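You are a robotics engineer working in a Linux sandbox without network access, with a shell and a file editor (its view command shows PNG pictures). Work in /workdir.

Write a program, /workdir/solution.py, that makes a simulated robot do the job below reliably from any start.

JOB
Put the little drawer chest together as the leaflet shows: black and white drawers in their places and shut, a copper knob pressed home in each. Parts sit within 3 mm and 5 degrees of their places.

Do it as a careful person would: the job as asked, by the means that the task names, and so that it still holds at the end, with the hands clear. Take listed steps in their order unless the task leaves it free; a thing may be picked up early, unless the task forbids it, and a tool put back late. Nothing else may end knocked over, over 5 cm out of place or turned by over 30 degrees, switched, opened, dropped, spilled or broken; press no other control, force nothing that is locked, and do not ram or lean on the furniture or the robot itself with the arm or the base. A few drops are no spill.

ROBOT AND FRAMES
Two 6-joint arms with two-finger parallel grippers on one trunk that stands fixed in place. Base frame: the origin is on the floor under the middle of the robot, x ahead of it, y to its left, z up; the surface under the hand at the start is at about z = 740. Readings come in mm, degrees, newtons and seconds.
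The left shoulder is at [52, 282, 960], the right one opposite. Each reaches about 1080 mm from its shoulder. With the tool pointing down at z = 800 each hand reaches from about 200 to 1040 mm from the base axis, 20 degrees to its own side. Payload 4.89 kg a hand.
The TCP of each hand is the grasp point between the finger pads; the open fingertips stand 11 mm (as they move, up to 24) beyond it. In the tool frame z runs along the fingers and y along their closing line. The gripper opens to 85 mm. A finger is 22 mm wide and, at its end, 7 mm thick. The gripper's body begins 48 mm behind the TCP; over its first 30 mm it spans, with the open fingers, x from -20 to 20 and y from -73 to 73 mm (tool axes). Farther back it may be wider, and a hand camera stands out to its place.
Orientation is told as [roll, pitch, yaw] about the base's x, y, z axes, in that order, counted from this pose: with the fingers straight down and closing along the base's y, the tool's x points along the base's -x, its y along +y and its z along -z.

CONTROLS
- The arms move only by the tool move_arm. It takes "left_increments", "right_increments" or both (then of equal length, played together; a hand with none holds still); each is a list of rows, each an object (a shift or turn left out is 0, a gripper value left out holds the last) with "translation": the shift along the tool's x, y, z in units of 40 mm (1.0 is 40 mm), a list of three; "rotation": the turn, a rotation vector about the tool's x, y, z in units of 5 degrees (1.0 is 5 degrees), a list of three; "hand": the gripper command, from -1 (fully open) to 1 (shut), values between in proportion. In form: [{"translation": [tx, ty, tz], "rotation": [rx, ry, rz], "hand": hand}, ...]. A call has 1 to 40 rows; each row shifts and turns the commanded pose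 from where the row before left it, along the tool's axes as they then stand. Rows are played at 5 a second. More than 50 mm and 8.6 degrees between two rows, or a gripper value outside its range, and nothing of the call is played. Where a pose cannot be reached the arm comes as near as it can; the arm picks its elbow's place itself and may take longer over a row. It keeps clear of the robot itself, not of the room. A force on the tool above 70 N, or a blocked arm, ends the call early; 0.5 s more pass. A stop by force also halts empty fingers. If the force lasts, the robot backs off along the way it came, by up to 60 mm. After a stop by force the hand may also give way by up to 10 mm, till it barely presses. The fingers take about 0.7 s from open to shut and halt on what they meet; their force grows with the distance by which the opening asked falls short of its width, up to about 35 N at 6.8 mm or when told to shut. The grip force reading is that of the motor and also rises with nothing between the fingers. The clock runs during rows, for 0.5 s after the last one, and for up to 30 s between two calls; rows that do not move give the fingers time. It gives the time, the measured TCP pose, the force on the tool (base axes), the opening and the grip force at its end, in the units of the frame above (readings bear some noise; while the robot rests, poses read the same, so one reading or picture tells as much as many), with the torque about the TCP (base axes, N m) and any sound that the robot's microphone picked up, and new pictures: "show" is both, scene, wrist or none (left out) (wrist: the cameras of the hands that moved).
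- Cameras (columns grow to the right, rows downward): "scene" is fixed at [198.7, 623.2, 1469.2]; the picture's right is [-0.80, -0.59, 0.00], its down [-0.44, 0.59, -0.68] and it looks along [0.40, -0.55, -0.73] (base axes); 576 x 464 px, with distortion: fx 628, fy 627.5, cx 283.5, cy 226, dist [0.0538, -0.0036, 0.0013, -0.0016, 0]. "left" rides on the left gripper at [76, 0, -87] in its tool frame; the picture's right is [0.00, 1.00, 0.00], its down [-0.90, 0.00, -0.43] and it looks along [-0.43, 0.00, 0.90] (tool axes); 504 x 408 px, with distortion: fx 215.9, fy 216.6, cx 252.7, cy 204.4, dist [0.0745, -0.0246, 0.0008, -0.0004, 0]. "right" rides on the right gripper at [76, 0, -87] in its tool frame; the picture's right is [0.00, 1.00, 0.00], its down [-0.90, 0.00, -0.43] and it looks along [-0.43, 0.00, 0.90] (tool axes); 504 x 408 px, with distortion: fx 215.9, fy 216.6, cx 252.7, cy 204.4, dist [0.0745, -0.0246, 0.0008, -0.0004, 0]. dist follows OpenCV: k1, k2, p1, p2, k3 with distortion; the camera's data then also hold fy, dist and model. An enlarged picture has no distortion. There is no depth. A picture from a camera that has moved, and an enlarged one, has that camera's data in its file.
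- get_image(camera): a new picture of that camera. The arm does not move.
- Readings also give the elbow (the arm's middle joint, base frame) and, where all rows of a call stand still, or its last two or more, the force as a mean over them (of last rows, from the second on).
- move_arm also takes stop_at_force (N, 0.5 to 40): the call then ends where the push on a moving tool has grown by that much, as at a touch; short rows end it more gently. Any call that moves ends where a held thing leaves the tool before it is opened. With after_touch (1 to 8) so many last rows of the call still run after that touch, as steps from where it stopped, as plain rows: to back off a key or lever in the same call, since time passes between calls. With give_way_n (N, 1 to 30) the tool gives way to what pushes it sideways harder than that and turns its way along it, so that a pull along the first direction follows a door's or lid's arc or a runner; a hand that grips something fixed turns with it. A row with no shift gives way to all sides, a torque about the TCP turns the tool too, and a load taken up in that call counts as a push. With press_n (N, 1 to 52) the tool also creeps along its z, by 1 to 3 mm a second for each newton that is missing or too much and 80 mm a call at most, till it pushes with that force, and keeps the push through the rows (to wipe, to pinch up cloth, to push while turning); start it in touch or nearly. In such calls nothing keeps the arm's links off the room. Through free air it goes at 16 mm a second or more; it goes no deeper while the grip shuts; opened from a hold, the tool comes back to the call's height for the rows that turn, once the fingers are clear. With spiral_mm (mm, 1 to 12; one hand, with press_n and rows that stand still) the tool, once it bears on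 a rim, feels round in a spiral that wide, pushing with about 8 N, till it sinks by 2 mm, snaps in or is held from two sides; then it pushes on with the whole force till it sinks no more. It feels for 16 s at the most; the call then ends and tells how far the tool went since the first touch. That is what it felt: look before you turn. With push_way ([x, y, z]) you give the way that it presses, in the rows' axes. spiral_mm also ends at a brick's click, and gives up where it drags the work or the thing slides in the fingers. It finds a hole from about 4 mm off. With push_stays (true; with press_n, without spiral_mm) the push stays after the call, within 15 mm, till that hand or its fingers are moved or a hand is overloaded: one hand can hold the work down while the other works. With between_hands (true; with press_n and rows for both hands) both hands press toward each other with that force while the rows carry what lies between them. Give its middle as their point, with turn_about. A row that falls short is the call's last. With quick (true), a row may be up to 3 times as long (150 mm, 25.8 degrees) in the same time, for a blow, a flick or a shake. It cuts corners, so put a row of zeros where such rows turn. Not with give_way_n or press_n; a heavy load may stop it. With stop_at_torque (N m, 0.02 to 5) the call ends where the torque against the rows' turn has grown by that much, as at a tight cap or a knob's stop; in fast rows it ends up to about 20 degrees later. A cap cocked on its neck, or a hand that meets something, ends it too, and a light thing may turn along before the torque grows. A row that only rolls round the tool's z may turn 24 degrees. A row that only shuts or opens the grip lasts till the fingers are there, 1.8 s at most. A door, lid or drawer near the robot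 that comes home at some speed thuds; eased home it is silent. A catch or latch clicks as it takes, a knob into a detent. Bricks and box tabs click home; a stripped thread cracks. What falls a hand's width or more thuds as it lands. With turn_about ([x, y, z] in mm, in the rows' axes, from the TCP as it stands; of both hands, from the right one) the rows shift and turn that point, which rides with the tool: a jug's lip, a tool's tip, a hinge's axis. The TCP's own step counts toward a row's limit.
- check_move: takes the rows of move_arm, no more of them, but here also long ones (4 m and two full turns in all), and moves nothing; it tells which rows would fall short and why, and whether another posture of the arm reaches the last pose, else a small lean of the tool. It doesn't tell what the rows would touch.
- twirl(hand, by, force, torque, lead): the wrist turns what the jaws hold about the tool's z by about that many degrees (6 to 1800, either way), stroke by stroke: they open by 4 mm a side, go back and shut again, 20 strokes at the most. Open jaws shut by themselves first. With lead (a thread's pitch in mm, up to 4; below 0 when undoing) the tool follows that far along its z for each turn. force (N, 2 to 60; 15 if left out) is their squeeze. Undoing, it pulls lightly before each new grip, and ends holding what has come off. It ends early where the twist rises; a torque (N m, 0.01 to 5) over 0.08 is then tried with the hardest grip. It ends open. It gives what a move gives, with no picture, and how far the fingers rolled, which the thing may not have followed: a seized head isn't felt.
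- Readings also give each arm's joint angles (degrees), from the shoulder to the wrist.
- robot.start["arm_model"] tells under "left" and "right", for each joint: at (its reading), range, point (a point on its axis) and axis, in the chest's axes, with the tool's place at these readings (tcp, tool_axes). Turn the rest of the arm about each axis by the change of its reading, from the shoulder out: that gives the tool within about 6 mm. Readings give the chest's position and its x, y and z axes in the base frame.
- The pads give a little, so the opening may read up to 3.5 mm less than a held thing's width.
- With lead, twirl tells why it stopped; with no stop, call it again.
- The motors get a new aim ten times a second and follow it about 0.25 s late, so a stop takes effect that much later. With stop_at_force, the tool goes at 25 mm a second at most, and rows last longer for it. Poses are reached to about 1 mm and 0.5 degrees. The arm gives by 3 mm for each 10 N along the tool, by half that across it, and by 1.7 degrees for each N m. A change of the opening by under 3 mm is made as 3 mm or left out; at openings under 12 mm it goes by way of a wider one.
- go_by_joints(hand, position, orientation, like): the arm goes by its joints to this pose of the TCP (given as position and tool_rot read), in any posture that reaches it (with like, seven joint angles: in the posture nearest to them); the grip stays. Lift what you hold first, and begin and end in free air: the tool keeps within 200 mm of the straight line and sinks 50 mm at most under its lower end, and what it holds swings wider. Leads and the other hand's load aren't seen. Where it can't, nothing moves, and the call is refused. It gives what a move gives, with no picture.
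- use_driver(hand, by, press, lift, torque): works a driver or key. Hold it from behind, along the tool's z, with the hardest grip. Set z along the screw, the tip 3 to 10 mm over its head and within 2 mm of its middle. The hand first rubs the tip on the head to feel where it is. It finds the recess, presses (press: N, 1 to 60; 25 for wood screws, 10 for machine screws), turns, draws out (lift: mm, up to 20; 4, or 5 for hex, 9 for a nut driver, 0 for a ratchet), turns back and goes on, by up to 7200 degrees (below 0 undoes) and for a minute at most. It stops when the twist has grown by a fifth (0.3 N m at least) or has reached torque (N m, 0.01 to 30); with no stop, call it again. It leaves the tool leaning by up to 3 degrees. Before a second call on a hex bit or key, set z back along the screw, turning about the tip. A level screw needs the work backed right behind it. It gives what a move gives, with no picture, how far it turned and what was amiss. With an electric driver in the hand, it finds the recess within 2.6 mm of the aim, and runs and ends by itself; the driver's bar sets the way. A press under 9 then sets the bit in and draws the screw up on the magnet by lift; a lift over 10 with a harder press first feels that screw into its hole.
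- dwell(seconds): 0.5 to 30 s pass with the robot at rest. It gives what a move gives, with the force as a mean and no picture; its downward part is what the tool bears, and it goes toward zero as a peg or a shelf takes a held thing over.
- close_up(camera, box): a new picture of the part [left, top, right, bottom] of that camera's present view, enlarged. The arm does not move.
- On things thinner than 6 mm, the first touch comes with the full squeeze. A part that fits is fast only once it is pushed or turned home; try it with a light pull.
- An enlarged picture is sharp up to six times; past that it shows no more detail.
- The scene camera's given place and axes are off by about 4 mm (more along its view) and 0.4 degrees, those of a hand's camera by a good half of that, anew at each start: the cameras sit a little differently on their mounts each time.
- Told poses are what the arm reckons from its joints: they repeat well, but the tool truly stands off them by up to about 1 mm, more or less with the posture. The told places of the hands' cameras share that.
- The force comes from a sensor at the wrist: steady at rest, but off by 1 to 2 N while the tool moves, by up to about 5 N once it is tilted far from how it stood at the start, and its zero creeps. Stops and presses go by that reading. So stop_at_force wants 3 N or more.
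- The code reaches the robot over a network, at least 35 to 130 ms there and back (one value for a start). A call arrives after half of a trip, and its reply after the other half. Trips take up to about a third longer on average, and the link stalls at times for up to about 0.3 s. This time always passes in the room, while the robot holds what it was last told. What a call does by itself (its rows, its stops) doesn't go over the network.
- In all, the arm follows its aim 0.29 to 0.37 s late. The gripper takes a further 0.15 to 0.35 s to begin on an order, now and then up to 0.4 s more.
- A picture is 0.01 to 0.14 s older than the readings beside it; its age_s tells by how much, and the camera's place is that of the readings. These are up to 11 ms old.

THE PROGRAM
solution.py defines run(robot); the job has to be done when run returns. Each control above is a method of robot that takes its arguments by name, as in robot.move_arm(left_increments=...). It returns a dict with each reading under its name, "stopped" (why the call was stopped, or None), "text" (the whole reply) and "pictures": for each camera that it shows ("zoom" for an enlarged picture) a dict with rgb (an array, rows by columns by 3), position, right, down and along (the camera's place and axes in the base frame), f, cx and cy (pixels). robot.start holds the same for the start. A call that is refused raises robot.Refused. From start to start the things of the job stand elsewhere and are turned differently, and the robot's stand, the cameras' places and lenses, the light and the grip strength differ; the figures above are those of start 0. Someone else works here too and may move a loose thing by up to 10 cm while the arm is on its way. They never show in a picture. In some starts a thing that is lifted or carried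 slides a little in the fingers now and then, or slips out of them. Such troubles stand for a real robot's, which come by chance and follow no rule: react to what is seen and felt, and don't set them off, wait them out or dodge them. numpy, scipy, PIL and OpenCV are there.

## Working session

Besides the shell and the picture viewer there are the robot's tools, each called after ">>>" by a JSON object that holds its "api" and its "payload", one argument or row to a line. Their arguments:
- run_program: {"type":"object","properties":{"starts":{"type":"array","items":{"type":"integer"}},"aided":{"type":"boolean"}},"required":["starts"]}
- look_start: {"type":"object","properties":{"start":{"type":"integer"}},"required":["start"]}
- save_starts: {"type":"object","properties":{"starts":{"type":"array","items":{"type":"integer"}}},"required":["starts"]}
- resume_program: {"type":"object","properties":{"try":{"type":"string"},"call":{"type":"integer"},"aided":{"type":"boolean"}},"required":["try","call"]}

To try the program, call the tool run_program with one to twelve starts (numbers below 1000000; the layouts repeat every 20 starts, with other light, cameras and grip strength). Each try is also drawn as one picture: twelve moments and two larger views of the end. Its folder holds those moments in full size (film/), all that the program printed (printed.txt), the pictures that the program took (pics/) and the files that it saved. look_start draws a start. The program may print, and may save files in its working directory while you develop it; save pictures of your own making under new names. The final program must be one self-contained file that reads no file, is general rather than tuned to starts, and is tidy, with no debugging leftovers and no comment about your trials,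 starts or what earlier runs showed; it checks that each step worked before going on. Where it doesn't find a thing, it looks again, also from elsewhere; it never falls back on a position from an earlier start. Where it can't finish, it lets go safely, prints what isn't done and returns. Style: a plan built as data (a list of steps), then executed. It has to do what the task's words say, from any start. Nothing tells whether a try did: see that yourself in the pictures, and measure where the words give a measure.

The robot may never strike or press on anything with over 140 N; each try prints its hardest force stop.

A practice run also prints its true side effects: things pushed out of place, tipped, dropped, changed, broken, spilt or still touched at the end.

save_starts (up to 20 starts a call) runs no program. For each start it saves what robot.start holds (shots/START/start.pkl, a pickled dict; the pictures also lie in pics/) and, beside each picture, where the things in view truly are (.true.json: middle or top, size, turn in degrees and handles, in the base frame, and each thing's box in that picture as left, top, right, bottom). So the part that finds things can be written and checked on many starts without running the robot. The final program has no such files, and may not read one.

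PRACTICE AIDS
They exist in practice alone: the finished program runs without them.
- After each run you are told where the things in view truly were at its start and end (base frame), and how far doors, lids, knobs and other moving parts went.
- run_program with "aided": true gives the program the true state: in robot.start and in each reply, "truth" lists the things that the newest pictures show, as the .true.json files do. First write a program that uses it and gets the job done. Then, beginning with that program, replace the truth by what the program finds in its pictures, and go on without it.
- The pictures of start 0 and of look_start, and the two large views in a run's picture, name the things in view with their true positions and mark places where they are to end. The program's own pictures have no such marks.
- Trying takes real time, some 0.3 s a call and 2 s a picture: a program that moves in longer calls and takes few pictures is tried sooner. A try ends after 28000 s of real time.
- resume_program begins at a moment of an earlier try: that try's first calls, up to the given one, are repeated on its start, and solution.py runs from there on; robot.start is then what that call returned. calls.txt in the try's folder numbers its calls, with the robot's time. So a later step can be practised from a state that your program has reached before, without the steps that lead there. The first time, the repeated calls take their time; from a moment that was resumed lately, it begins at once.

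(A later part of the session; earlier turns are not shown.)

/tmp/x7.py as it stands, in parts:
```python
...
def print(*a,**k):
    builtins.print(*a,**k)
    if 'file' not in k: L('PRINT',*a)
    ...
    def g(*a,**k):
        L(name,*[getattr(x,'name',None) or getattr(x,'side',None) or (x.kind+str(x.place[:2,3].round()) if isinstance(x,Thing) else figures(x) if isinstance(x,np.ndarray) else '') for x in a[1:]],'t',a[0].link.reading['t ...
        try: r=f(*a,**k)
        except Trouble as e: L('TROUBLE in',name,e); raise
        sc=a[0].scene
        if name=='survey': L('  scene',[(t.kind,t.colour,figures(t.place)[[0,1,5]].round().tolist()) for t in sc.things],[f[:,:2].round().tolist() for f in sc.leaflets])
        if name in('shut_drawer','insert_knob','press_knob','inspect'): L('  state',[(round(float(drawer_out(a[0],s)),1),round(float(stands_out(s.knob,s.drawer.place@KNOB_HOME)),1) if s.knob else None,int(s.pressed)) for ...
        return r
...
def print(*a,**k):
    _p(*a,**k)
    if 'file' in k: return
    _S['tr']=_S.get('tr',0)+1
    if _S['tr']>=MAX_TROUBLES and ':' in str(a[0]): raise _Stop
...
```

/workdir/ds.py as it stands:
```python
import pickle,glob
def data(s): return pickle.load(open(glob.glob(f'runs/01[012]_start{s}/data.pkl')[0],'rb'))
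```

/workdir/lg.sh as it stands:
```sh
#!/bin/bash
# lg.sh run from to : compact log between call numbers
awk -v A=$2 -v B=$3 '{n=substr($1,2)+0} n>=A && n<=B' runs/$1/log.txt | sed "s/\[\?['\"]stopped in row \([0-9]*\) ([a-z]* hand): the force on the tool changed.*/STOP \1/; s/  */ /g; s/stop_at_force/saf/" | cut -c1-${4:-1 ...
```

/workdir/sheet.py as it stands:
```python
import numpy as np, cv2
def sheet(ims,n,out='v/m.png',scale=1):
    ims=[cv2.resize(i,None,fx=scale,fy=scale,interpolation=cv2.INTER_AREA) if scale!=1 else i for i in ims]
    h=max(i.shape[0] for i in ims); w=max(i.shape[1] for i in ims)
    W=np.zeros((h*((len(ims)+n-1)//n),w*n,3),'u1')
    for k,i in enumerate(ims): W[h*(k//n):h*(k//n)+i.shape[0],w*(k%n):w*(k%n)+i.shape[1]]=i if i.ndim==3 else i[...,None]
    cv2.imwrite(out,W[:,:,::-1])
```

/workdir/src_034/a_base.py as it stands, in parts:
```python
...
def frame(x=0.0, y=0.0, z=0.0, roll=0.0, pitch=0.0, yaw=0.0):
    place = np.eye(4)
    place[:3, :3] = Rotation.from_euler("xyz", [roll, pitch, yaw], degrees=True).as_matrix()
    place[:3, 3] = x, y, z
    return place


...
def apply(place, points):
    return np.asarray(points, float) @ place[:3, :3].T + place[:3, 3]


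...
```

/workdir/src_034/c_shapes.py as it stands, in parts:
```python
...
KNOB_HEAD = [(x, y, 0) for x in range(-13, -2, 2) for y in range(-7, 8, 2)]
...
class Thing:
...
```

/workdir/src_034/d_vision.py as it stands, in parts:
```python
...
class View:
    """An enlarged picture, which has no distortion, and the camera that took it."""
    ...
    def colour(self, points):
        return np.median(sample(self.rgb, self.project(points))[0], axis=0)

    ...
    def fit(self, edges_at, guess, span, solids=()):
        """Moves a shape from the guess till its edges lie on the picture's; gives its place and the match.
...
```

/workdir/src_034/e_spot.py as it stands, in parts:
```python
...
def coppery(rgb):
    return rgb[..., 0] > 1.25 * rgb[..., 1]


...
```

```bash
cd /workdir && cat src/i_carry.py src/j_chest.py
```

```text
# ---------------------------------------------------------------- picking up and putting down

def grip(kind, pitch, yaw=0):
    """The hand's frame in the frame of a thing that it takes with this lean."""
    if kind == "drawer":
        tips = frame(-13, 0, 14, pitch=pitch, yaw=yaw)
    else:
        tips = frame(-7.5, 0, -8.3 + 11 * np.sin(np.radians(abs(pitch))), pitch=pitch, yaw=yaw)
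    return tips @ frame(z=fingertip(GRIP_WIDTH[kind]))


FITTING_GRIP = {"drawer": grip("drawer", -25), "knob": grip("knob", -20)}
GRIP_SHIFTS = {"drawer": ((0, 0, 0), (32, 0, 0), (0, 0, 9)), "knob": ((0, 0, 0), (11, 0, 0), (-11, 0, 0))}
SPARE_GRIPS = {kind: [frame(*shift) @ grip(kind, pitch, yaw)
                      for shift, pitch, yaw in itertools.product(shifts, (0, -25, 25), (0, 180))]
               for kind, shifts in GRIP_SHIFTS.items()}
IN_HAND = {"drawer": ((5, 1.1, 7, 0.7, 10, 0.7), (0, 10, 20)), "knob": ((1.5, 1.1, 4, 0, 6, 1), (0,))}


def in_the_way(things, solids):
    return [thing for thing in things if clearance(placed(thing.place, thing.points), solids) < 0]


def hemmed_in(thing, solids):
    """Whether these boxes leave a hand no room to take a part in any way."""
    hand = hand_spheres(OPENING[thing.kind])
    return all(clearance(placed(thing.place @ hold, hand), solids) < 5 for hold in SPARE_GRIPS[thing.kind])


def grip_room(job, arm, thing, hold, place=None, solids=()):
    """How much room a hand has to take a thing this way, where it lies or at another place."""
    hand = (thing.place if place is None else place) @ hold
    solids = job.scene.solids(without=[thing]) + list(solids)
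    return min(arm.room(raised(hand, lift), OPENING[thing.kind], solids) for lift in (0, 20, 40, 60, 80, 140))


def ready_to_fit(job, thing, place=None, solids=()):
    """Whether the right hand, which fits all the parts, can take a thing in the way needed for that."""
    return grip_room(job, job.right, thing, FITTING_GRIP[thing.kind], place, solids) > 4


def pick_up(job, arm, thing, hold):
    arm.take_turn()
    arm.travel(raised(thing.place @ hold, 60), gap=OPENING[thing.kind])
    job.measure(arm, thing)
    for _ in range(3):
        hand = thing.place @ hold
        arm.move(at_level(hand, max(arm.place[2, 3], hand[2, 3] + 3)), step=10)
        if not arm.feel(hand, force=7):
            if arm.place[2, 3] > hand[2, 3] + 3:
                raise Trouble(f"the fingers met something above the {thing.kind}")
            arm.move(raised(arm.place, 1.5))
        job.measure(arm, thing)
        x, y, _, _, _, yaw = figures(inv(thing.place) @ arm.place @ inv(hold))
        if abs(x) < 1.5 and abs(y) < 2.5 and abs(yaw) < 4:
            break
    else:
        raise Trouble(f"the fingers do not come level with the {thing.kind}")
    arm.set_gap(0)
    if abs(arm.gap - GRIP_WIDTH[thing.kind]) > 2.5:
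        raise Trouble(f"the fingers did not close on the {thing.kind}")
    x, _, z, _, pitch, _ = figures(inv(thing.place) @ arm.place)
    arm.held, arm.in_hand = thing, inv(frame(x, 0, z, pitch=pitch, yaw=figures(hold)[5]))
    arm.move(raised(arm.place, 12), step=6)
    measure_held(job, arm)


def measure_held(job, arm):
    """Finds how the held thing sits in the fingers, also if it has slid down."""
    thing, view = arm.held, arm.look_at(arm.held)
    span, slides = IN_HAND[thing.kind]
    thing.place = job.locate(arm, thing, span, [thing.place @ frame(z=-slide) for slide in slides], view)
    arm.in_hand = inv(arm.place) @ thing.place


def check_grip(job, arm):
    """Makes sure that the held thing still sits well enough to be fitted."""
    measure_held(job, arm)
    kind = arm.held.kind
    shift, turn = apart(inv(arm.in_hand), FITTING_GRIP[kind])
    if shift > {"drawer": 12, "knob": 5}[kind] or turn > 8:
        raise Trouble(f"the {kind} has slid in the fingers")


def free_spot(job, arm, thing, hold, keep_out):
    """A place near by to put a thing down, out of the way and turned so that it can be taken for fitting."""
    solids = job.scene.solids(without=[thing]) + keep_out
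    spots = []
    middle = np.mean([other.place[1, 3] for other in job.scene.things])
    for x, y in itertools.product(range(380, 781, 25), middle + np.arange(-250, 301, 25)):
        spot = resting(thing.kind, frame(x, y))
        room = clearance(placed(spot, thing.points), solids)
        if room > 12:
            spots.append((apart(spot, thing.place)[0] - 4 * min(room, 45), spot))
    chest_to_be = keep_out[:1]
    for _, spot in sorted(spots, key=lambda entry: entry[0]):
        if grip_room(job, arm, thing, hold, spot) > 6 and ready_to_fit(job, thing, spot, chest_to_be):
            return spot
    return None


def put_down(job, arm, spot):
    thing = arm.held
    arm.travel(raised(spot @ inv(arm.in_hand), 12))
    measure_held(job, arm)
    arm.move(raised(spot @ inv(arm.in_hand), 6), step=6)
    arm.set_down()
    arm.move(raised(arm.place, 60), step=15)
    job.measure(arm, thing)


def slide_and_turn(start, goal):
    """A thing's places on the table as it is slid to the goal and then turned there."""
    (x, y, z, _, _, yaw), goal = figures(start), figures(goal)
    shifts = np.linspace([x, y], goal[:2], int(norm(goal[:2] - [x, y]) / 25) + 2)
    turns = yaw + np.linspace(0, wrap(goal[5] - yaw), int(abs(wrap(goal[5] - yaw)) / 10) + 2)
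    return [frame(*shift, z, yaw=yaw) for shift in shifts] + [frame(*goal[:2], z, yaw=turn) for turn in turns[1:]]


def slide(job, thing, goal, tips, gap, force):
    """Guides a thing over the table with the fingertips pressed on it at one of these places in its frame."""
    solids = job.scene.solids(without=[thing])
    for arm, touch in itertools.product(job.nearest_arms(thing.place), tips):
        hold = touch @ frame(z=fingertip(gap))
        if all(arm.room(place @ hold, gap, solids) > 1.5 for place in slide_and_turn(thing.place, goal)):
            break
    else:
        raise Trouble(f"no hand can move the {thing.kind}")
    arm.take_turn()
    arm.travel(raised(thing.place @ hold, 90), gap)
    job.measure(arm, thing)
    arm.move(raised(thing.place @ hold, 25), step=20)
    job.measure(arm, thing)
    if arm.feel(raised(thing.place @ hold, -6), force=4, step=3):
        raise Trouble(f"the fingers did not meet the {thing.kind}'s top")
    clear = arm.place[2, 3] + 15
    arm.play([{}] * 6, press_n=force)
    path = [at_level(place @ hold, arm.place[2, 3]) for place in slide_and_turn(thing.place, goal)[1:]]
    arm.play([step for step in arm.rows(path, step=7) if norm(list(step.values())) > 1e-3], press_n=force)
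    job.scene.update(thing, resting(thing.kind, arm.place @ inv(hold)))
    arm.play(arm.rows([at_level(arm.place, clear)], step=4))
    arm.move(raised(arm.place, 75))
    job.measure(arm, thing)


def roll_out(job, knob):
    """Rolls a knob that no hand can take a little way toward the open."""
    solids = job.scene.solids(without=[knob])
    goals = [knob.place @ frame(y=stroke) for stroke in (-18, 18)]
    goal = max(goals, key=lambda goal: clearance(placed(goal, knob.points), solids))
    slide(job, knob, goal, [frame(-7.5, 0, 10, yaw=yaw) for yaw in (90, 270, 45, 135, 225, 315)], gap=0, force=5)


def relocate(job, things, keep_out):
    """Moves one of these parts out of these boxes, to where it can be taken for fitting; or else makes room for it."""
    first = things[0]
    neighbours = [] if hemmed_in(first, job.scene.fixtures) else in_the_way(job.scene.parts, padded(first.solids, 45))
    for thing in dict.fromkeys(things + neighbours):
        ways = [(grip_room(job, arm, thing, hold), arm, hold)
                for hold in SPARE_GRIPS[thing.kind] for arm in job.nearest_arms(thing.place)]
        for room, arm, hold in sorted(ways, key=lambda way: -min(way[0], 8)):
            spot = free_spot(job, arm, thing, hold, keep_out) if room > 1.5 else None
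            if spot is not None:
                pick_up(job, arm, thing, hold)
                return put_down(job, arm, spot)
    if first.kind != "knob":
        raise Trouble(f"no hand can move the {first.kind}")
    return roll_out(job, first)


def choose_part(job, kind, colour=""):
    """The handiest part of this kind that is ready to be fitted. Where none is, moves one and gives None."""
    chest = job.scene.chest.place
    parts = sorted(job.scene.lying(kind, colour), key=lambda part: apart(part.place, chest @ frame(-120))[0])
    ready = next((part for part in parts if ready_to_fit(job, part)), None)
    if not ready:
        relocate(job, parts, work_space(chest))
    return ready


# ---------------------------------------------------------------- standing the chest where both arms can work

SITE_X, SITE_Y = (500, 640), (10, 190)
CREEP = 25.0
STANDOFF = 2.0
BACKSTOP_GAP = 40.0


def work_space(site):
    """The boxes that the chest at this site, and the parts on their way into it, take up."""
    return moved(site, [box(-56, 66, -70, 70, 0, CHEST_TOP), box(-175, 0, -76, 76, 0, 60)])


def backstop(chest, slot, standoff):
    """The left hand with its fingers behind the chest, in line with this slot's knob."""
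    tips = frame(CHEST_BACK + standoff, slot.y, slot.z + HOLE_HEIGHT, pitch=15)
    return chest @ tips @ frame(11, 0, fingertip(BACKSTOP_GAP) - 4)


def good_site(job, site):
    x, y, *_, yaw = figures(site)
    if not (SITE_X[0] - 25 < x < SITE_X[1] + CREEP + 15 and SITE_Y[0] - 25 < y < SITE_Y[1] + 25 and abs(yaw) < 12):
        return False
    solids = job.scene.fixtures
    return not in_the_way(job.scene.lying("block"), work_space(site)[1:]) and all(
        job.left.room(backstop(site, slot, 15), BACKSTOP_GAP, solids) > 5 for slot in job.scene.slots)


def hemmed_by_chest(scene, site):
    solids = scene.assembly(site)
    return [part for part in scene.parts if apart(part.place, site)[0] < 200 and hemmed_in(part, solids)]


def obstructing(scene, site, keep_out):
    """The parts that lie in these boxes or that the chest at this site would hem in."""
    return list(dict.fromkeys(in_the_way(scene.parts, keep_out) + hemmed_by_chest(scene, site)))


def choose_site(job):
    """The site that asks for the least moving of things; gives it with the boxes that must be clear.

    Parts that the chest hems in cannot be moved first, so it should neither stay by them nor shove them along.
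    """
    scene, here = job.scene, job.scene.chest.place
    stuck = hemmed_by_chest(scene, here)
    options = []
    for site in [here] + [frame(x, y, TABLE) for x in np.linspace(*SITE_X, 8) for y in np.linspace(*SITE_Y, 10)]:
        if good_site(job, site) and good_site(job, site @ frame(CREEP)):
            way = [] if site is here else slide_and_turn(here, site)[1:]
            swept = [moved(place, SOLIDS["chest"])[1] for place in way]
            keep_out = padded(work_space(site) + swept, 8)
            cost = apart(here, site)[0] + 100 * bool(way) + 120 * len(obstructing(scene, site, keep_out))
            cost += 1000 * len(in_the_way(stuck, padded(swept, -3)))
            cost += 2000 * len(set(stuck) & set(hemmed_by_chest(scene, site)))
            cost += 4000 * len(in_the_way(scene.lying("block"), keep_out))
            options.append((cost, site, keep_out))
    if not options:
        raise Trouble("there is no room for the chest")
    return min(options, key=lambda option: option[0])[1:]


def chest_ready(job):
    scene, here = job.scene, job.scene.chest.place
    return good_site(job, here) and not obstructing(scene, here, work_space(here)[1:])


def set_up_chest(job):
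    """Makes room and brings the chest to a site, one thing at a time."""
    site, keep_out = choose_site(job)
    stuck = hemmed_by_chest(job.scene, job.scene.chest.place)
    if blocking := [part for part in obstructing(job.scene, site, keep_out) if part not in stuck]:
        relocate(job, blocking, keep_out)
    else:
        slide(job, job.scene.chest, site, [frame(z=CHEST_TOP, yaw=yaw) for yaw in (0, 180)], gap=OPEN, force=13)
        job.scene.front_known = False
```

```bash
cd /workdir && cat src/k_fit.py src/l_plan.py src/z_debug.py; cat /tmp/x6.py; cat mk.sh exp.sh
```

```text
# ---------------------------------------------------------------- looking at what is in the chest

STAYED = (3, 3, 1.1, 0, 0, 1)
IN_CHEST = (5, 1.1, 1.1, 0.3, 0.7, 0.7)
IN_DRAWER = (3, 1.1, 1.1, 0, 2, 2)
TIGHT_PART = 4.0
GIVE = 0.7
AIM_HIGH = 0.2


def stands_out(thing, home):
    """How far a drawer or a knob is short of this place."""
    return -(inv(home) @ thing.place)[0, 3]


def drawer_out(job, slot):
    return stands_out(slot.drawer, slot.seat(job.scene.chest))


def drawer_shut(job, slot):
    return slot.drawer and drawer_out(job, slot) < (1.4 if slot.pressed else 4.0)


def in_slot(seat, out):
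    """The place of a drawer that stands out this far; past its middle it tips till it jams."""
    tilt = np.degrees(2.5 / (88 - out)) if out > 45 else 0
    return seat @ frame(-43.2, pitch=-tilt) @ frame(43.2 - out)


def face_front(job):
    """Measures the chest with the hand that works on it, so that its camera's errors cancel."""
    job.right.take_turn()
    job.right.hop(job.scene.chest.place @ frame(-105, 0, 140, pitch=-25), gap=OPEN)
    job.measure(job.right, job.scene.chest)


def measure_drawer(job, slot):
    """Measures a drawer in its slot. One that stood far out and does not show has fallen."""
    seat, out = slot.seat(job.scene.chest), drawer_out(job, slot)
    guesses = [in_slot(seat, x) for x in range(0, 73, 8) if -20 < x - out < 30]
    try:
        job.measure(job.right, slot.drawer, IN_CHEST, guesses)
    except Trouble:
        if out > 30:
            slot.drawer = None
        raise


def measure_knob(job, slot):
    """Measures a knob, which tells best where its drawer is. One that was not fast and does not show has fallen."""
    seat, out = slot.seat(job.scene.chest), drawer_out(job, slot)
    guesses = [seat @ frame(-x) @ KNOB_HOME for x in range(0, 73, 4) if -20 < x - out < 20]
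    try:
        job.measure(job.right, slot.knob, IN_DRAWER, guesses)
    except Trouble:
        if not slot.pressed:
            slot.knob = None
        raise
    out = stands_out(slot.knob, seat @ KNOB_HOME)
    slot.pressed = slot.pressed or out < 1
    slot.drawer.place = seat @ frame(-out if slot.pressed else min(TIGHT_PART - out, 0))


def measure_slot(job, slot):
    face_front(job)
    (measure_knob if slot.knob else measure_drawer)(job, slot)


def inspect(job):
    face_front(job)
    for slot in job.scene.slots:
        measure_knob(job, slot)
    job.inspected = True


# ---------------------------------------------------------------- the drawers

def along_chest(job, place, by):
    return frame(*job.scene.chest.place[:3, 0] * by) @ place


def pusher(face):
    """The shut hand whose leading fingertips touch this point, pushing along its x."""
    return face @ frame(pitch=-28) @ frame(-11, 0, fingertip(0))


def insert_drawer(job, slot):
    """Slides a drawer in as far as the fingers allow."""
    arm, scene, chest = job.right, job.scene, job.scene.chest
    drawer = choose_part(job, "drawer", slot.colour)
    if not drawer:
        return

    def hand(out):
        return slot.seat(chest) @ frame(-out, 0, 0.4) @ inv(arm.in_hand)

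    face_front(job)
    pick_up(job, arm, drawer, FITTING_GRIP["drawer"])
    arm.travel(hand(112))
    for out in (104, 97):
        check_grip(job, arm)
        arm.move(hand(out), step=10)
    arm.settle(hand(97))
    fingers = apply(inv(arm.in_hand), [11, 0, -fingertip(GRIP_WIDTH["drawer"])])[0]
    try:
        for out in (68, max(fingers - DRAWER_FRONT + 3, 35)):
            if not arm.feel(hand(out), force=7, step=3):
                raise Trouble("the drawer does not go in")
            if apart(job.locate(arm, chest, STAYED), chest.place)[0] > 4:
                raise Trouble("the drawer pushes the chest along")
    except Trouble:
        if arm.held:
            arm.move(along_chest(job, arm.place, -65), step=8)
        else:
            slot.drawer = drawer
        raise
    scene.loose.remove(drawer)
    arm.held, slot.drawer = None, drawer
    arm.set_gap(OPENING["drawer"])
    arm.move(raised(along_chest(job, arm.place, -60), 12), step=10)


def shut_drawer(job, slot):
    """Pushes a drawer in, on its front or on its knob, till the chest just begins to slide."""
    arm = job.right
    measure_slot(job, slot)
    spot = inv(slot.drawer.place) @ slot.knob.place @ frame(KNOB_END) if slot.knob else frame(DRAWER_FRONT, 0, 31)
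    seat = slot.seat(job.scene.chest)

    def hand(out):
        return pusher(seat @ frame(-out) @ frame(*spot[:3, 3]))

    job.inspected = False
    arm.hop(hand(drawer_out(job, slot) + 15), gap=0)
    arm.feel(hand(-2), force=8, step=4)
    job.scene.update(slot.drawer, seat @ frame(-2))
    arm.move(along_chest(job, arm.place, -30), step=10)
    measure_slot(job, slot)


# ---------------------------------------------------------------- the knobs

def place_backstop(job, slot):
    """Stands the left fingers just behind the chest, going by the left camera."""
    arm, expected = job.left, job.scene.chest.place
    arm.travel(raised(backstop(expected, slot, 14), 95), gap=BACKSTOP_GAP)
    chest = job.locate(arm, job.scene.chest)
    if apart(chest, expected)[0] > 6:
        raise Trouble("the chest has been moved")
    if not arm.feel(backstop(chest, slot, 12), force=7):
        raise Trouble("the left hand met something behind the chest")
    arm.move(backstop(chest, slot, STANDOFF), step=3)
    arm.settle(backstop(chest, slot, STANDOFF))


def push(job, forces, rise=0.0):
    """Presses toward the backstop with each force in turn till a snap is heard; tells whether one was.

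    The push may rise by some degrees, to make up for the hand's sagging under the load.
    """
    arm, chest = job.right, job.scene.chest
    way = (HAND_TO_TOOL @ (inv(arm.place) @ chest.place @ frame(pitch=-rise))[:3, 0]).tolist()
    job.inspected = False
    if arm.feel(along_chest(job, arm.place, 35), force=5, step=2):
        raise Trouble("the push met nothing")
    job.scene.update(chest, along_chest(job, chest.place, STANDOFF))
    for force in forces:
        arm.play([{}] * 10, press_n=force, push_way=way)
        if snapped := "snap" in arm.heard:
            break
    felt = -np.dot(arm.reads("ft_force"), chest.place[:3, 0])
    arm.move(along_chest(job, arm.place, -GIVE * max(felt - 3, 0)), step=2)
    return snapped


def stand_back(job, slot):
    """Takes both hands off the chest and looks at the slot."""
    job.right.move(along_chest(job, job.right.place, -35), step=8)
    job.left.move(along_chest(job, job.left.place, 14), step=5)
    measure_slot(job, slot)


def insert_knob(job, slot):
    """Pushes a knob into its hole as hard as the grip allows."""
    arm, scene = job.right, job.scene
    knob = choose_part(job, "knob")
    if not knob:
        return

    def hand(out):
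        x, y, *_ = figures(inv(scene.chest.place) @ slot.drawer.place @ KNOB_HOME)
        return scene.chest.place @ frame(x - out, y, slot.z + HOLE_HEIGHT + AIM_HIGH) @ inv(arm.in_hand)

    measure_slot(job, slot)
    pick_up(job, arm, knob, FITTING_GRIP["knob"])
    arm.travel(hand(45))
    check_grip(job, arm)
    place_backstop(job, slot)
    arm.move(hand(20), step=8)
    check_grip(job, arm)
    arm.move(hand(14), step=5)
    arm.settle(hand(14))
    try:
        slot.pressed = push(job, (14, 23, 29))
    finally:
        if slot.pressed or not arm.held or -8 < stands_out(knob, slot.seat(scene.chest) @ KNOB_HOME) < 7.5:
            scene.loose.remove(knob)
            arm.held, slot.knob = None, knob
    if arm.held:
        arm.move(along_chest(job, arm.place, -35), step=5)
        raise Trouble("the knob did not go into its hole")
    arm.set_gap(BACKSTOP_GAP)
    stand_back(job, slot)


def press_knob(job, slot):
    """Presses on a knob's end with the shut fingers, harder than a grip can; off its middle to right a tilt."""
    arm, chest = job.right, job.scene.chest
    measure_slot(job, slot)
    x, y, z, _, tilt, _ = figures(inv(chest.place) @ slot.knob.place @ frame(KNOB_END))
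    end = chest.place @ frame(x, y, z + np.clip(0.7 - 0.9 * tilt, -4, 5))
    arm.hop(pusher(end @ frame(-20)), gap=0)
    place_backstop(job, slot)
    arm.move(pusher(end @ frame(-3)), step=5)
    arm.settle(pusher(end @ frame(-3)))
    slot.pressed = push(job, (20, 30, 38, 45, 52), rise=5)
    stand_back(job, slot)


# ---------------------------------------------------------------- getting out of trouble

def empty_hands(job):
    """Puts what is held down at a free spot; where that fails, right under the hand."""
    for arm in job.arms.values():
        if arm.held:
            with suppress(Trouble):
                measure_held(job, arm)
                spot = free_spot(job, arm, arm.held, inv(arm.in_hand), work_space(job.scene.chest.place))
                if spot is not None and arm.load_height > 3:
                    put_down(job, arm, spot)
        if arm.held:
            arm.set_down()


def lift_hands(job):
    """Takes the hands up from among the things and away."""
    for arm in job.arms.values():
        if arm.place[2, 3] < TABLE + 150:
            if arm.gap > 10:
                arm.set_gap(min(arm.gap + 15, OPEN))
            arm.move(at_level(arm.place, TABLE + 190), step=15)
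    park(job)
    job.troubled = False


# ---------------------------------------------------------------- the plan

@dataclass
class Step:
    name: str
    action: Callable
    done: Callable
    tries: int = 12


def make_plan(job):
    """The steps in their order. The first two have work to do only after something went wrong."""
    scene, arms = job.scene, job.arms.values()

    def for_slot(slot, name, action, done):
        return Step(name.format(slot.name), lambda job: action(job, slot), lambda: done(slot))

    plan = [Step("put down what is held", empty_hands, lambda: not any(arm.held for arm in arms), tries=20),
            Step("lift the hands", lift_hands, lambda: not job.troubled, tries=50),
            Step("calibrate the cameras", calibrate, lambda: all(arm.correction is not None for arm in arms)),
            Step("find the parts", survey, lambda: job.surveyed, tries=30),
            Step("find the chest's front", find_front, lambda: scene.front_known, tries=50),
            Step("stand the chest facing the robot", set_up_chest, lambda: chest_ready(job), tries=30)]
    for slot in scene.slots:
        plan += [for_slot(slot, "put in the {} drawer", insert_drawer, lambda slot: slot.drawer),
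                 for_slot(slot, "shut the {} drawer", shut_drawer, lambda slot: drawer_shut(job, slot))]
    for slot in scene.slots:
        plan += [for_slot(slot, "put in the {} knob", insert_knob, lambda slot: slot.knob),
                 for_slot(slot, "press the {} knob home", press_knob, lambda slot: slot.pressed)]
    return plan + [Step("check the whole chest", inspect, lambda: job.inspected),
                   Step("take the hands away", park, lambda: all(arm.parked for arm in arms))]


def run(robot):
    """Always works on the first step that is not done, so that what has come undone is done again."""
    job = Job(robot)
    plan = make_plan(job)
    while step := next((step for step in plan if not step.done()), None):
        if not step.tries:
            for tidy_up in (empty_hands, lift_hands):
                with suppress(Trouble):
                    tidy_up(job)
            print("Not done:", "; ".join(step.name for step in plan if not step.done()))
            return
        step.tries -= 1
        try:
            step.action(job)
        except Trouble as trouble:
            print(f"{step.name}: {trouble}")
            job.troubled, job.surveyed, job.inspected = True, False, False
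    print("The chest is put together.")




# ==== DEBUG (not part of the final program)
import builtins,sys,time,traceback,pickle
_log=open('log.txt','w'); _fits=open('fits.pkl','wb'); _S={'n':0,'job':None,'img':0}
def L(*a): print(f"[{_S['n']}]",*a,file=_log,flush=True)
np.set_printoptions(precision=1,suppress=True,linewidth=200)
def print(*a,**k):
    builtins.print(*a,**k)
    if 'file' not in k: L('PRINT',*a)
_call=Link.call
def call(self,control,**kw):
    r=_call(self,control,**kw); _S['n']+=1
    extra=[l[:200] for l in r['text'].split('\n') if l and not l.startswith(('left_','right_','chest','t:','left joints','right joints'))] if control!='close_up' else []
    if control=='move_arm':
        h='left' if 'left_increments' in kw else 'right'
        if extra or len(kw)>1: L('   mv',h[0],{k:v for k,v in kw.items() if 'incr' not in k and k!='push_way'},np.array(r[h+'_position']),np.array(r[h+'_tool_rot']),'F',np.array(r[h+'_ft_force']),'T',np.round(np.array(r[h+'_wrist_torque'])*100),'gap',r[h+'_finger_gap'],extra)
    _S['truth']=r.get('truth') or _S.get('truth',[]) if control!='close_up' else r.get('truth',[])
    return r
Link.call=call
_bf=Job.best_fit
def best_fit(self,view,thing,guesses,span):
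    place,m=_bf(self,view,thing,guesses,span)
    nm={'chest':'chest frame','drawer':'mini drawer','knob':'copper knob','block':'knob block'}[thing.kind]
    c=apply(place,[0,0,{'chest':58,'drawer':22,'knob':0,'block':8}[thing.kind]])
    T=sorted((t for t in _S.get('truth',[]) if nm in t['name']),key=lambda t:norm(c-t['centre']))
    held=any(a.held is thing for a in self.arms.values())
    L('  fit',thing.kind,'HELD' if held else '',f'{m:.2f}',figures(place),'d',figures(inv(guesses[0 if held else len(guesses)//2])@place)[[0,1,2,4,5]] if len(guesses)%2 else '','err '+str(c-T[0]['centre']) if T else '')
    pickle.dump(dict(n=_S['n'],kind=thing.kind,held=held,eye=view.eye,axes=view.axes,f=view.focal,c=view.centre,solids=view.solids+self.scene.solids([thing]),guesses=guesses,span=span,place=place,m=m,truth=T[:1]),_fits); _fits.flush()
    im=view.rgb.astype('u1').copy(); E=thing.edges(place,view.eye); P=apply(place,E[:,:3]); P=P[~hidden(P,view.eye,view.solids+self.scene.solids([thing]))]
    for a in np.clip(view.project(P),-999,1999): cv2.circle(im,(int(a[0]*16),int(a[1]*16)),16,(255,0,255),-1,cv2.LINE_AA,4)
    cv2.putText(im,f"{_S['n']} {thing.kind} {m:.2f}",(5,22),0,.7,(255,0,0),2); cv2.imwrite(f"f{_S['n']:04d}_{thing.kind}.jpg",im[:,:,::-1])
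    return place,m
Job.best_fit=best_fit
def _trace(name):
    f=globals()[name]
    def g(*a,**k):
        L(name,*[getattr(x,'name',None) or getattr(x,'side',None) or (x.kind+str(x.place[:2,3].round()) if isinstance(x,Thing) else figures(x) if isinstance(x,np.ndarray) else '') for x in a[1:]],'t',a[0].link.reading['t'])
        try: r=f(*a,**k)
        except Trouble as e: L('TROUBLE in',name,e); raise
        sc=a[0].scene
        if name=='survey': L('  scene',[(t.kind,t.colour,figures(t.place)[[0,1,5]].round().tolist()) for t in sc.things],[f[:,:2].round().tolist() for f in sc.leaflets])
        if name in('shut_drawer','insert_knob','press_knob','inspect'): L('  state',[(round(float(drawer_out(a[0],s)),1),round(float(stands_out(s.knob,s.drawer.place@KNOB_HOME)),1) if s.knob else None,int(s.pressed)) for s in sc.slots if s.drawer])
        return r
    globals()[name]=g
for _n in 'survey find_front pick_up put_down relocate slide insert_drawer shut_drawer insert_knob press_knob inspect empty_hands lift_hands place_backstop'.split(): _trace(_n)
_cu=Arm.close_up
_off=open('offsets.txt','w')
def close_up(self,w):
    v=_cu(self,w); builtins.print(_S['n'],self.side,self.told.round(),np.round(self.offset,2).tolist(),file=_off,flush=True); return v
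Arm.close_up=close_up
_ji=Job.__init__
def ji(self,r): _ji(self,r); _S['job']=self
Job.__init__=ji
_travel=Arm.travel
def travel(self,goal,gap=None):
    st=dict(side=self.side,reading={k:v for k,v in self.link.reading.items() if k.startswith(('left_','right_'))},goal=goal,gap=gap,in_hand=self.in_hand,held=self.held.kind if self.held else None,things=[(t.kind,t.place,t is self.held) for t in self.scene.things],leaflets=self.scene.leaflets)
    try: return _travel(self,goal,gap)
    except Trouble as e:
        if 'no free' in str(e): pickle.dump(st,open(f"way{_S['n']}.pkl",'wb'))
        raise
Arm.travel=travel
_run=run
def run(robot):
    global _MAXT
    t0=time.time()
    try: _run(robot)
    except _Stop: builtins.print('DEBUG STOP')
    finally: L('END real',round(time.time()-t0))
class _Stop(Exception): pass
_p=print
def print(*a,**k):
    _p(*a,**k)
    if 'file' in k: return
    _S['tr']=_S.get('tr',0)+1
    if _S['tr']>=MAX_TROUBLES and ':' in str(a[0]): raise _Stop
MAX_TROUBLES=12


# ==== DEBUG (not part of the final program)
import builtins,sys,time,traceback,pickle
_log=open('log.txt','w'); _fits=open('fits.pkl','wb'); _S={'n':0,'job':None,'img':0}
def L(*a): print(f"[{_S['n']}]",*a,file=_log,flush=True)
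np.set_printoptions(precision=1,suppress=True,linewidth=200)
def print(*a,**k):
    builtins.print(*a,**k)
    if 'file' not in k: L('PRINT',*a)
_call=Link.call
def call(self,control,**kw):
    r=_call(self,control,**kw); _S['n']+=1
    extra=[l[:200] for l in r['text'].split('\n') if l and not l.startswith(('left_','right_','chest','t:','left joints','right joints'))] if control!='close_up' else []
    if control=='move_arm':
        h='left' if 'left_increments' in kw else 'right'
        if extra or len(kw)>1: L('   mv',h[0],{k:v for k,v in kw.items() if 'incr' not in k and k!='push_way'},np.array(r[h+'_position']),np.array(r[h+'_tool_rot']),'F',np.array(r[h+'_ft_force']),'T',np.round(np.array(r[h+'_wrist_torque'])*100),'gap',r[h+'_finger_gap'],extra)
    _S['truth']=r.get('truth') or _S.get('truth',[]) if control!='close_up' else r.get('truth',[])
    return r
Link.call=call
_bf=Job.best_fit
def best_fit(self,view,thing,guesses,span):
    place,m=_bf(self,view,thing,guesses,span)
    nm={'chest':'chest frame','drawer':'mini drawer','knob':'copper knob','block':'knob block'}[thing.kind]
    c=apply(place,[0,0,{'chest':58,'drawer':22,'knob':0,'block':8}[thing.kind]])
    T=sorted((t for t in _S.get('truth',[]) if nm in t['name']),key=lambda t:norm(c-t['centre']))
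    held=any(a.held is thing for a in self.arms.values())
    L('  fit',thing.kind,'HELD' if held else '',f'{m:.2f}',figures(place),'d',figures(inv(guesses[0 if held else len(guesses)//2])@place)[[0,1,2,4,5]] if len(guesses)%2 else '','err '+str(c-T[0]['centre']) if T else '')
    pickle.dump(dict(n=_S['n'],kind=thing.kind,held=held,eye=view.eye,axes=view.axes,f=view.focal,c=view.centre,solids=view.solids+self.scene.solids([thing]),guesses=guesses,span=span,place=place,m=m,truth=T[:1]),_fits); _fits.flush()
    im=view.rgb.astype('u1').copy(); E=thing.edges(place,view.eye); P=apply(place,E[:,:3]); P=P[~hidden(P,view.eye,view.solids+self.scene.solids([thing]))]
    for a in np.clip(view.project(P),-999,1999): cv2.circle(im,(int(a[0]*16),int(a[1]*16)),16,(255,0,255),-1,cv2.LINE_AA,4)
    cv2.putText(im,f"{_S['n']} {thing.kind} {m:.2f}",(5,22),0,.7,(255,0,0),2); cv2.imwrite(f"f{_S['n']:04d}_{thing.kind}.jpg",im[:,:,::-1])
    return place,m
Job.best_fit=best_fit
def _trace(name):
    f=globals()[name]
    def g(*a,**k):
        L(name,*[getattr(x,'name',None) or getattr(x,'side',None) or (x.kind+str(x.place[:2,3].round()) if isinstance(x,Thing) else figures(x) if isinstance(x,np.ndarray) else '') for x in a[1:]],'t',a[0].link.reading['t'])
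        try: r=f(*a,**k)
        except Trouble as e: L('TROUBLE in',name,e); raise
        sc=a[0].scene
        if name=='survey': L('  scene',[(t.kind,t.colour,figures(t.place)[[0,1,5]].round().tolist()) for t in sc.things],[f[:,:2].round().tolist() for f in sc.leaflets])
        if name in('shut_drawer','insert_knob','press_knob','inspect'): L('  state',[(round(float(drawer_out(a[0],s)),1),round(float(stands_out(s.knob,s.drawer.place@KNOB_HOME)),1) if s.knob else None,int(s.pressed)) for s in sc.slots if s.drawer])
        return r
    globals()[name]=g
for _n in 'survey find_front pick_up put_down relocate slide insert_drawer shut_drawer insert_knob press_knob inspect empty_hands lift_hands place_backstop'.split(): _trace(_n)
_cu=Arm.close_up
_off=open('offsets.txt','w')
def close_up(self,w):
    v=_cu(self,w); builtins.print(_S['n'],self.side,self.told.round(),np.round(self.offset,2).tolist(),file=_off,flush=True); return v
Arm.close_up=close_up
_ji=Job.__init__
def ji(self,r): _ji(self,r); _S['job']=self
Job.__init__=ji
_travel=Arm.travel
def travel(self,goal,gap=None):
    st=dict(side=self.side,reading={k:v for k,v in self.link.reading.items() if k.startswith(('left_','right_'))},goal=goal,gap=gap,in_hand=self.in_hand,held=self.held.kind if self.held else None,things=[(t.kind,t.place,t is self.held) for t in self.scene.things],leaflets=self.scene.leaflets)
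    try: return _travel(self,goal,gap)
    except Trouble as e:
        if 'no free' in str(e): pickle.dump(st,open(f"way{_S['n']}.pkl",'wb'))
        raise
Arm.travel=travel
_run=run
def run(robot):
    global _MAXT
    t0=time.time()
    try: _run(robot)
    except _Stop: builtins.print('DEBUG STOP')
    finally: L('END real',round(time.time()-t0))
class _Stop(Exception): pass
_p=print
def print(*a,**k):
    _p(*a,**k)
    if 'file' in k: return
    _S['tr']=_S.get('tr',0)+1
    if _S['tr']>=MAX_TROUBLES and ':' in str(a[0]): raise _Stop
MAX_TROUBLES=12

_ji2=Job.__init__
def ji2(self,robot):
    robot.start['pictures']={k:robot.get_image(camera=k)['pictures'][k] for k in SIDES}
    _ji2(self,robot)
    sc=self.scene; sc.chest.place=frame(600,100,740)
    for i,s in enumerate(sc.slots):
        s.drawer=Thing('drawer',s.seat(sc.chest),s.colour)
        if i<3: s.knob=Thing('knob',s.drawer.place@KNOB_HOME); s.pressed=True
Job.__init__=ji2
MAX_TROUBLES=6
#!/bin/bash
# mk.sh [final]
cd /workdir; if [ "$1" = final ]; then cat src/[a-w]_*.py > solution.py; else cat src/[a-w]_*.py src/z_debug.py > solution.py; fi
python -m py_compile solution.py && wc -l solution.py
#!/bin/bash
# exp.sh file : solution.py = library + experiment
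cd /workdir; cat src/[a-w]_*.py $1 > solution.py; python -m py_compile solution.py
```

```bash
cd /workdir && ./lg.sh 038_start76 420 560 | cut -c1-230 | head -90; ls runs/038_start76 | tail -60 | tr '\n' ' '
```

```text
[423] fit knob 0.75 [655.8 14.1 750. 0. -0. 0.2] d [ 0.6 -2. 0. -0. 0.1] 
[423] state [(-1.2, -0.0, 1), (-0.0, -0.0, 1), (-0.6, 0.0, 1), (-0.7, None, 0)]
[423] insert_knob top right t 841.5
[427] fit chest 0.84 [633. 190.6 741.6 -0. -0. 0.6] d [ 0.2 -0.2 1.6 -0. -0.1] 
[428] fit drawer 0.86 [629.3 160.3 807.4 -0.1 -0.2 0.7] d 
[428] pick_up right knob[656. 14.] [-16. 0. 18.7 0. -20. 0. ] t 848.7
[432] fit knob 0.83 [655.4 14. 750.2 -0. -0. 0.1] d [-0.4 -0.1 0.2 -0. -0.1] 
[434] mv r {'saf': 7} [640.3 13.9 768.5] [ -0.1 -20.1 -0.3] F [-0.3 -0.4 0.2] T [ 7. -3. 1.] gap 29.1 []
[435] fit knob 0.88 [655.2 14.3 750.4 0. -0. 0.1] d [-0.2 0.3 0.4 -0. 0. ] 
[438] fit knob HELD 0.78 [655.2 14.2 762.4 -0. 0.1 -0.2] d [ 0. -0.1 -0. 0.1 0.1] 
[440] fit knob HELD 0.19 [529.7 158.4 824.9 -0. -2.8 0.7] d [-1.1 -1.5 -4. -3. 0. ] 
[440] TROUBLE in insert_knob the knob is not where it was expected
[440] PRINT put in the top right knob: the knob is not where it was expected
[440] empty_hands t 871.2
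[441] fit knob HELD 0.20 [530.1 158.1 824.7 -0. -3. 0.8] d [-0.7 -1.7 -4.2 -3.3 0.1] 
[442] mv r {'saf': 4} [515.5 158.6 780.5] [ -0.1 -19.9 0.6] F [-0.2 -0.5 0.4] T [12. -8. 4.] gap 14.3 STOP 36
[444] lift_hands t 882.5
[449] survey t 897.7
[452] fit chest 0.74 [ 631.8 189.7 741.9 -0. 0. -179.6] d 
[453] fit knob 0.30 [533.6 144. 749.9 0. 0. -68.3] d 
[456] fit knob 0.28 [ 528.9 146.2 750. 0. 0. -116.3] d 
[457] fit knob 0.07 [877.2 647.9 749.9 0. -0. 20.4] d 
[462] fit block 0.88 [ 689.6 -152. 741.6 -0. 0. 90. ] d 
[463] fit knob 0.26 [534.6 156.8 750. -0. 0. 66.6] d 
[467] fit knob 0.26 [ 765.9 -473. 750. 0. 0. -60.9] d 
[470] fit knob 0.21 [ 761.9 -460.8 749.8 0. -0. -44.2] d 
[473] fit knob 0.38 [531. 154.9 750. -0. 0. 106.2] d 
[474] fit knob 0.20 [ 709.2 -455.1 750.1 0. -0. 66.2] d 
[475] fit knob 0.25 [ 754.1 -454.8 750. 0. -0. 98.8] d 
[478] fit knob 0.36 [533.3 155.5 750. -0. 0. 72.9] d 
[479] fit knob 0.34 [ 765.4 -472.6 749.9 -0. 0. -83.3] d 
[483] fit knob 0.25 [537.7 149.6 749.9 -0. -0. -3.5] d 
[490] fit knob 0.30 [540.5 145.3 750.1 0. 0. -26.1] d 
[494] fit knob 0.34 [ 764.4 -465.2 749.8 0. -0. -56.3] d 
[495] fit knob 0.28 [ 757.4 -434. 750. 0. -0. 171.2] d 
[498] fit knob 0.28 [ 712.1 -466.9 749.9 0. -0. -63.7] d 
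[499] fit knob 0.28 [ 751.8 -500.2 750.1 0. 0. 91.1] d 
[504] fit knob 0.54 [534.3 155.2 750. -0. 0. 56.5] d 
[504] scene [('block', '', [690.0, -152.0, 90.0]), ('knob', '', [534.0, 155.0, 56.0]), ('chest', '', [632.0, 190.0, 0.0]), ('drawer', 'black', [628.0, 221.0, 0.0]), ('kno
[504] find_front t 1020.2
[507] fit chest 0.86 [633.3 189.4 741.1 -0. -0. 0.6] d [ 1.4 -0.3 1.1 -0. 0.2] 
[507] relocate t 1032.8
[507] pick_up left knob[534. 155.] [-17.9 0. 18.8 0. -25. 0. ] t 1032.8
[511] fit knob 0.40 [533.9 156.1 749.9 0. -0. 61.8] d [ 0.6 0.8 -0.1 -0. 5.3] 
[513] mv l {'saf': 7} [526. 140.5 768.5] [ 0. -25. 61.6] F [ 2.1 0.5 -0.5] T [-4. 26. 8.] gap 28.9 []
[514] fit knob 0.29 [536.1 159.3 747. 0. -0. 58.2] d [ 3.8 -0.4 -3. -0. -3.5] 
[514] TROUBLE in pick_up the knob is not where it was expected
[514] TROUBLE in relocate the knob is not where it was expected
[514] PRINT stand the chest facing the robot: the knob is not where it was expected
[514] lift_hands t 1049.3
[519] survey t 1063.4
[522] fit chest 0.75 [ 631.6 189.5 742.1 -0. 0. -179.6] d 
[523] fit knob 0.32 [533.4 144.6 749.9 0. -0. -67. ] d 
[526] fit knob 0.30 [ 527.8 145.1 749.9 0. -0. -120.9] d 
[531] fit block 0.89 [ 689.8 -152. 741.5 0. -0. -90. ] d 
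[535] fit knob 0.27 [ 766.2 -462.6 750.1 -0. 0. -63.3] d 
[538] fit knob 0.22 [ 757.2 -463.5 749.9 0. 0. -72.3] d 
[541] fit knob 0.37 [530.9 154.1 749.8 0. -0. 106.4] d 
[542] fit knob 0.19 [ 708.2 -454.9 750.2 -0. 0. 74.8] d 
[543] fit knob 0.28 [ 755. -455.2 750.1 0. -0. 94.3] d 
[546] fit knob 0.35 [533.2 155.3 750. -0. -0. 73.1] d 
[547] fit knob 0.28 [ 718.3 -472.5 749.9 0. -0. -81.8] d 
[548] fit knob 0.17 [ 721.3 -439.7 750. -0. 0. 170.4] d 
[549] fit knob 0.36 [ 768.1 -472.8 749.9 -0. 0. -67.4] d 
[553] fit knob 0.27 [537.5 149.5 750. 0. -0. -3.1] d 
[560] fit knob 0.28 [ 530.6 142.9 749.9 0. -0. -112.8] d 
f1043_knob.jpg f1047_knob.jpg f1048_knob.jpg f1051_knob.jpg f1052_knob.jpg f1053_knob.jpg f1058_knob.jpg f1061_chest.jpg f1065_knob.jpg f1068_knob.jpg f1076_chest.jpg f1077_knob.jpg f1080_knob.jpg f1085_block.jpg f1089_knob.jpg f1092_knob.jpg f1095_knob.jpg f1096_knob.jpg f1097_knob.jpg f1100_knob.jpg f1101_knob.jpg f1105_knob.jpg f1112_knob.jpg f1116_knob.jpg f1117_knob.jpg f1120_knob.jpg f1121_knob.jpg f1126_knob.jpg f1129_chest.jpg f1133_knob.jpg f1136_knob.jpg f1144_chest.jpg f1145_knob.jpg f1148_knob.jpg f1153_block.jpg f1157_knob.jpg f1160_knob.jpg f1163_knob.jpg f1164_knob.jpg f1165_knob.jpg f1168_knob.jpg f1169_knob.jpg f1173_knob.jpg f1180_knob.jpg f1184_knob.jpg f1185_knob.jpg f1188_knob.jpg f1189_knob.jpg f1194_knob.jpg f1197_chest.jpg f1201_knob.jpg f1204_knob.jpg film film.png fits.pkl log.txt offsets.txt pics printed.txt solution.py 
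```

```bash
cd /workdir && ls runs/038_start76/pics | sed -n '1,8p' | tr '\n' ' '; echo; cat dev.py | head -40; nproc; cat > /tmp/t_stand.py <<'EOF'
import sys,glob,pickle,numpy as np,cv2
sys.path.insert(0,'/workdir')
src=''.join(open(f).read() for f in sorted(glob.glob('/workdir/src/[a-w]_*.py')))
exec(src)
from PIL import Image
from multiprocessing import Pool
def load(d):
    out=[]
    with open(d+'/fits.pkl','rb') as f:
        while True:
            try: out.append(pickle.load(f))
            except Exception: break
    return out
def view_of(d,r):
    rgb=np.array(Image.open(glob.glob(f"{d}/pics/{r['n']:03d}_*zoom*.png")[0]).convert('RGB'))
    pic=dict(rgb=rgb,right=r['axes'][:,0],down=r['axes'][:,1],along=r['axes'][:,2],position=r['eye'],f=r['f'],cx=r['c'][0],cy=r['c'][1])
    return View(pic,np.zeros(3),[])
def one(a):
    d,r=a
    v=view_of(d,r); g=r['guesses'][0]; t=Thing('knob',g)
    p,m=v.fit(t.edges,g@frame(z=5.5,pitch=-90),(1,10,10,0,0,0),r['solids'])
    return d,r['n'],r['m'],m,p[:3,3],r['place'][:3,3],coppery(v.colour(apply(p,KNOB_HEAD)))
if __name__=='__main__':
    jobs=[(d,r) for d in sys.argv[1:] for r in load(d) if r['kind']=='knob' and len(r['guesses'])==12 and tuple(r['span'])[0]==10 and r['n']<700]
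    with Pool(4) as P: R=P.map(one,jobs)
    pickle.dump(R,open('/tmp/stand.pkl','wb'))
    print(len(R))
    for d,n,ml,ms,p,q,c in R:
        if ms>0.38 or (ms>ml and ms>0.3): print(d[-7:],n,f'lying {ml:.2f} standing {ms:.2f}',p.round(1),c)
EOF
ls runs/038_start76/pics | grep -i '^45[0-9]' | tr '\n' ' '
```

```text
000_left.json 000_left.png 000_right.json 000_right.png 000_scene.json 000_scene.png 005_zoom.json 005_zoom.png 
import glob,types,sys,time
import numpy as np, cv2
from sheet import sheet
from ds import data
np.set_printoptions(precision=2,suppress=True,linewidth=170)
exec(''.join(open(f).read() for f in sorted(glob.glob('src/[a-w]_*.py'))))
def draw(view,thing,place,solids=(),edges=None,im=None):
    if im is None: im=view.rgb.astype('u1').copy()
    E=thing.edges(place,view.eye) if edges is None else edges
    P=apply(place,E[:,:3]); P=P[~hidden(P,view.eye,solids)]
    for a in view.project(P): cv2.circle(im,(int(a[0]*16),int(a[1]*16)),16,(255,0,255),-1,cv2.LINE_AA,4)
    return im
def label(im,t): cv2.putText(im,t,(5,22),0,.7,(255,0,0),2); return im
def tkind(t):
    n=t['name']; return 'chest' if n=='chest frame' else 'drawer' if 'mini drawer' in n else 'knob' if n=='copper knob' else 'block' if n=='knob block' else None
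def tplace(t):
    k=tkind(t); return frame(*t['centre'][:2],TABLE+RESTING_HEIGHT[k],yaw=t['yaw']+(90 if k in('chest','drawer') else 0))
def calib(D,h):
    p=D['fing'][h][2]; v=View(p,0,[]); E=finger_edges(p['gap'])
    pl,sc=v.fit(lambda *a:E,p['hand'],(8,8,8,.3,.3,.3))
    return -(inv(p['hand'])@pl)[:3,3],sc,figures(inv(p['hand'])@pl)
def mkview(p,cal): return View(p,p['hand'][:3,:3]@cal[p['side']],moved(p['hand'],hand_solids(p['gap'])))
2
455_zoom.json 455_zoom.png 456_zoom.json 456_zoom.png 
```

```bash
cd /workdir && ls runs/038_start76/pics | grep zoom.png | sed 's/_zoom.png//' | head -30 | tr '\n' ' '; echo; head -30 runs/038_start76/offsets.txt | cut -d' ' -f1 | tr '\n' ' '; echo; ls runs/038_start76/pics | grep zoom.png | wc -l; wc -l runs/038_start76/offsets.txt; cat runs/038_start76/pics/005_zoom.json
```

```text
005 007 010 011 012 013 014 015 018 019 022 023 025 028 029 030 034 035 038 041 043 049 050 056 060 063 066 073 078 081 
4 6 8 9 10 11 12 13 15 16 18 19 20 22 23 24 27 28 30 32 34 37 38 42 45 48 50 56 60 62 
552
552 runs/038_start76/offsets.txt
{"position": [304.5, 599.3, 1187.0], "right": [0.0012, 1.0, 0.0007], "down": [0.9024, -0.0014, 0.4309], "along": [0.4309, 0.0001, -0.9024], "f": 399.3, "cx": 252.9, "cy": 83.0, "age_s": 0.075}# Notes (dev only)
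```

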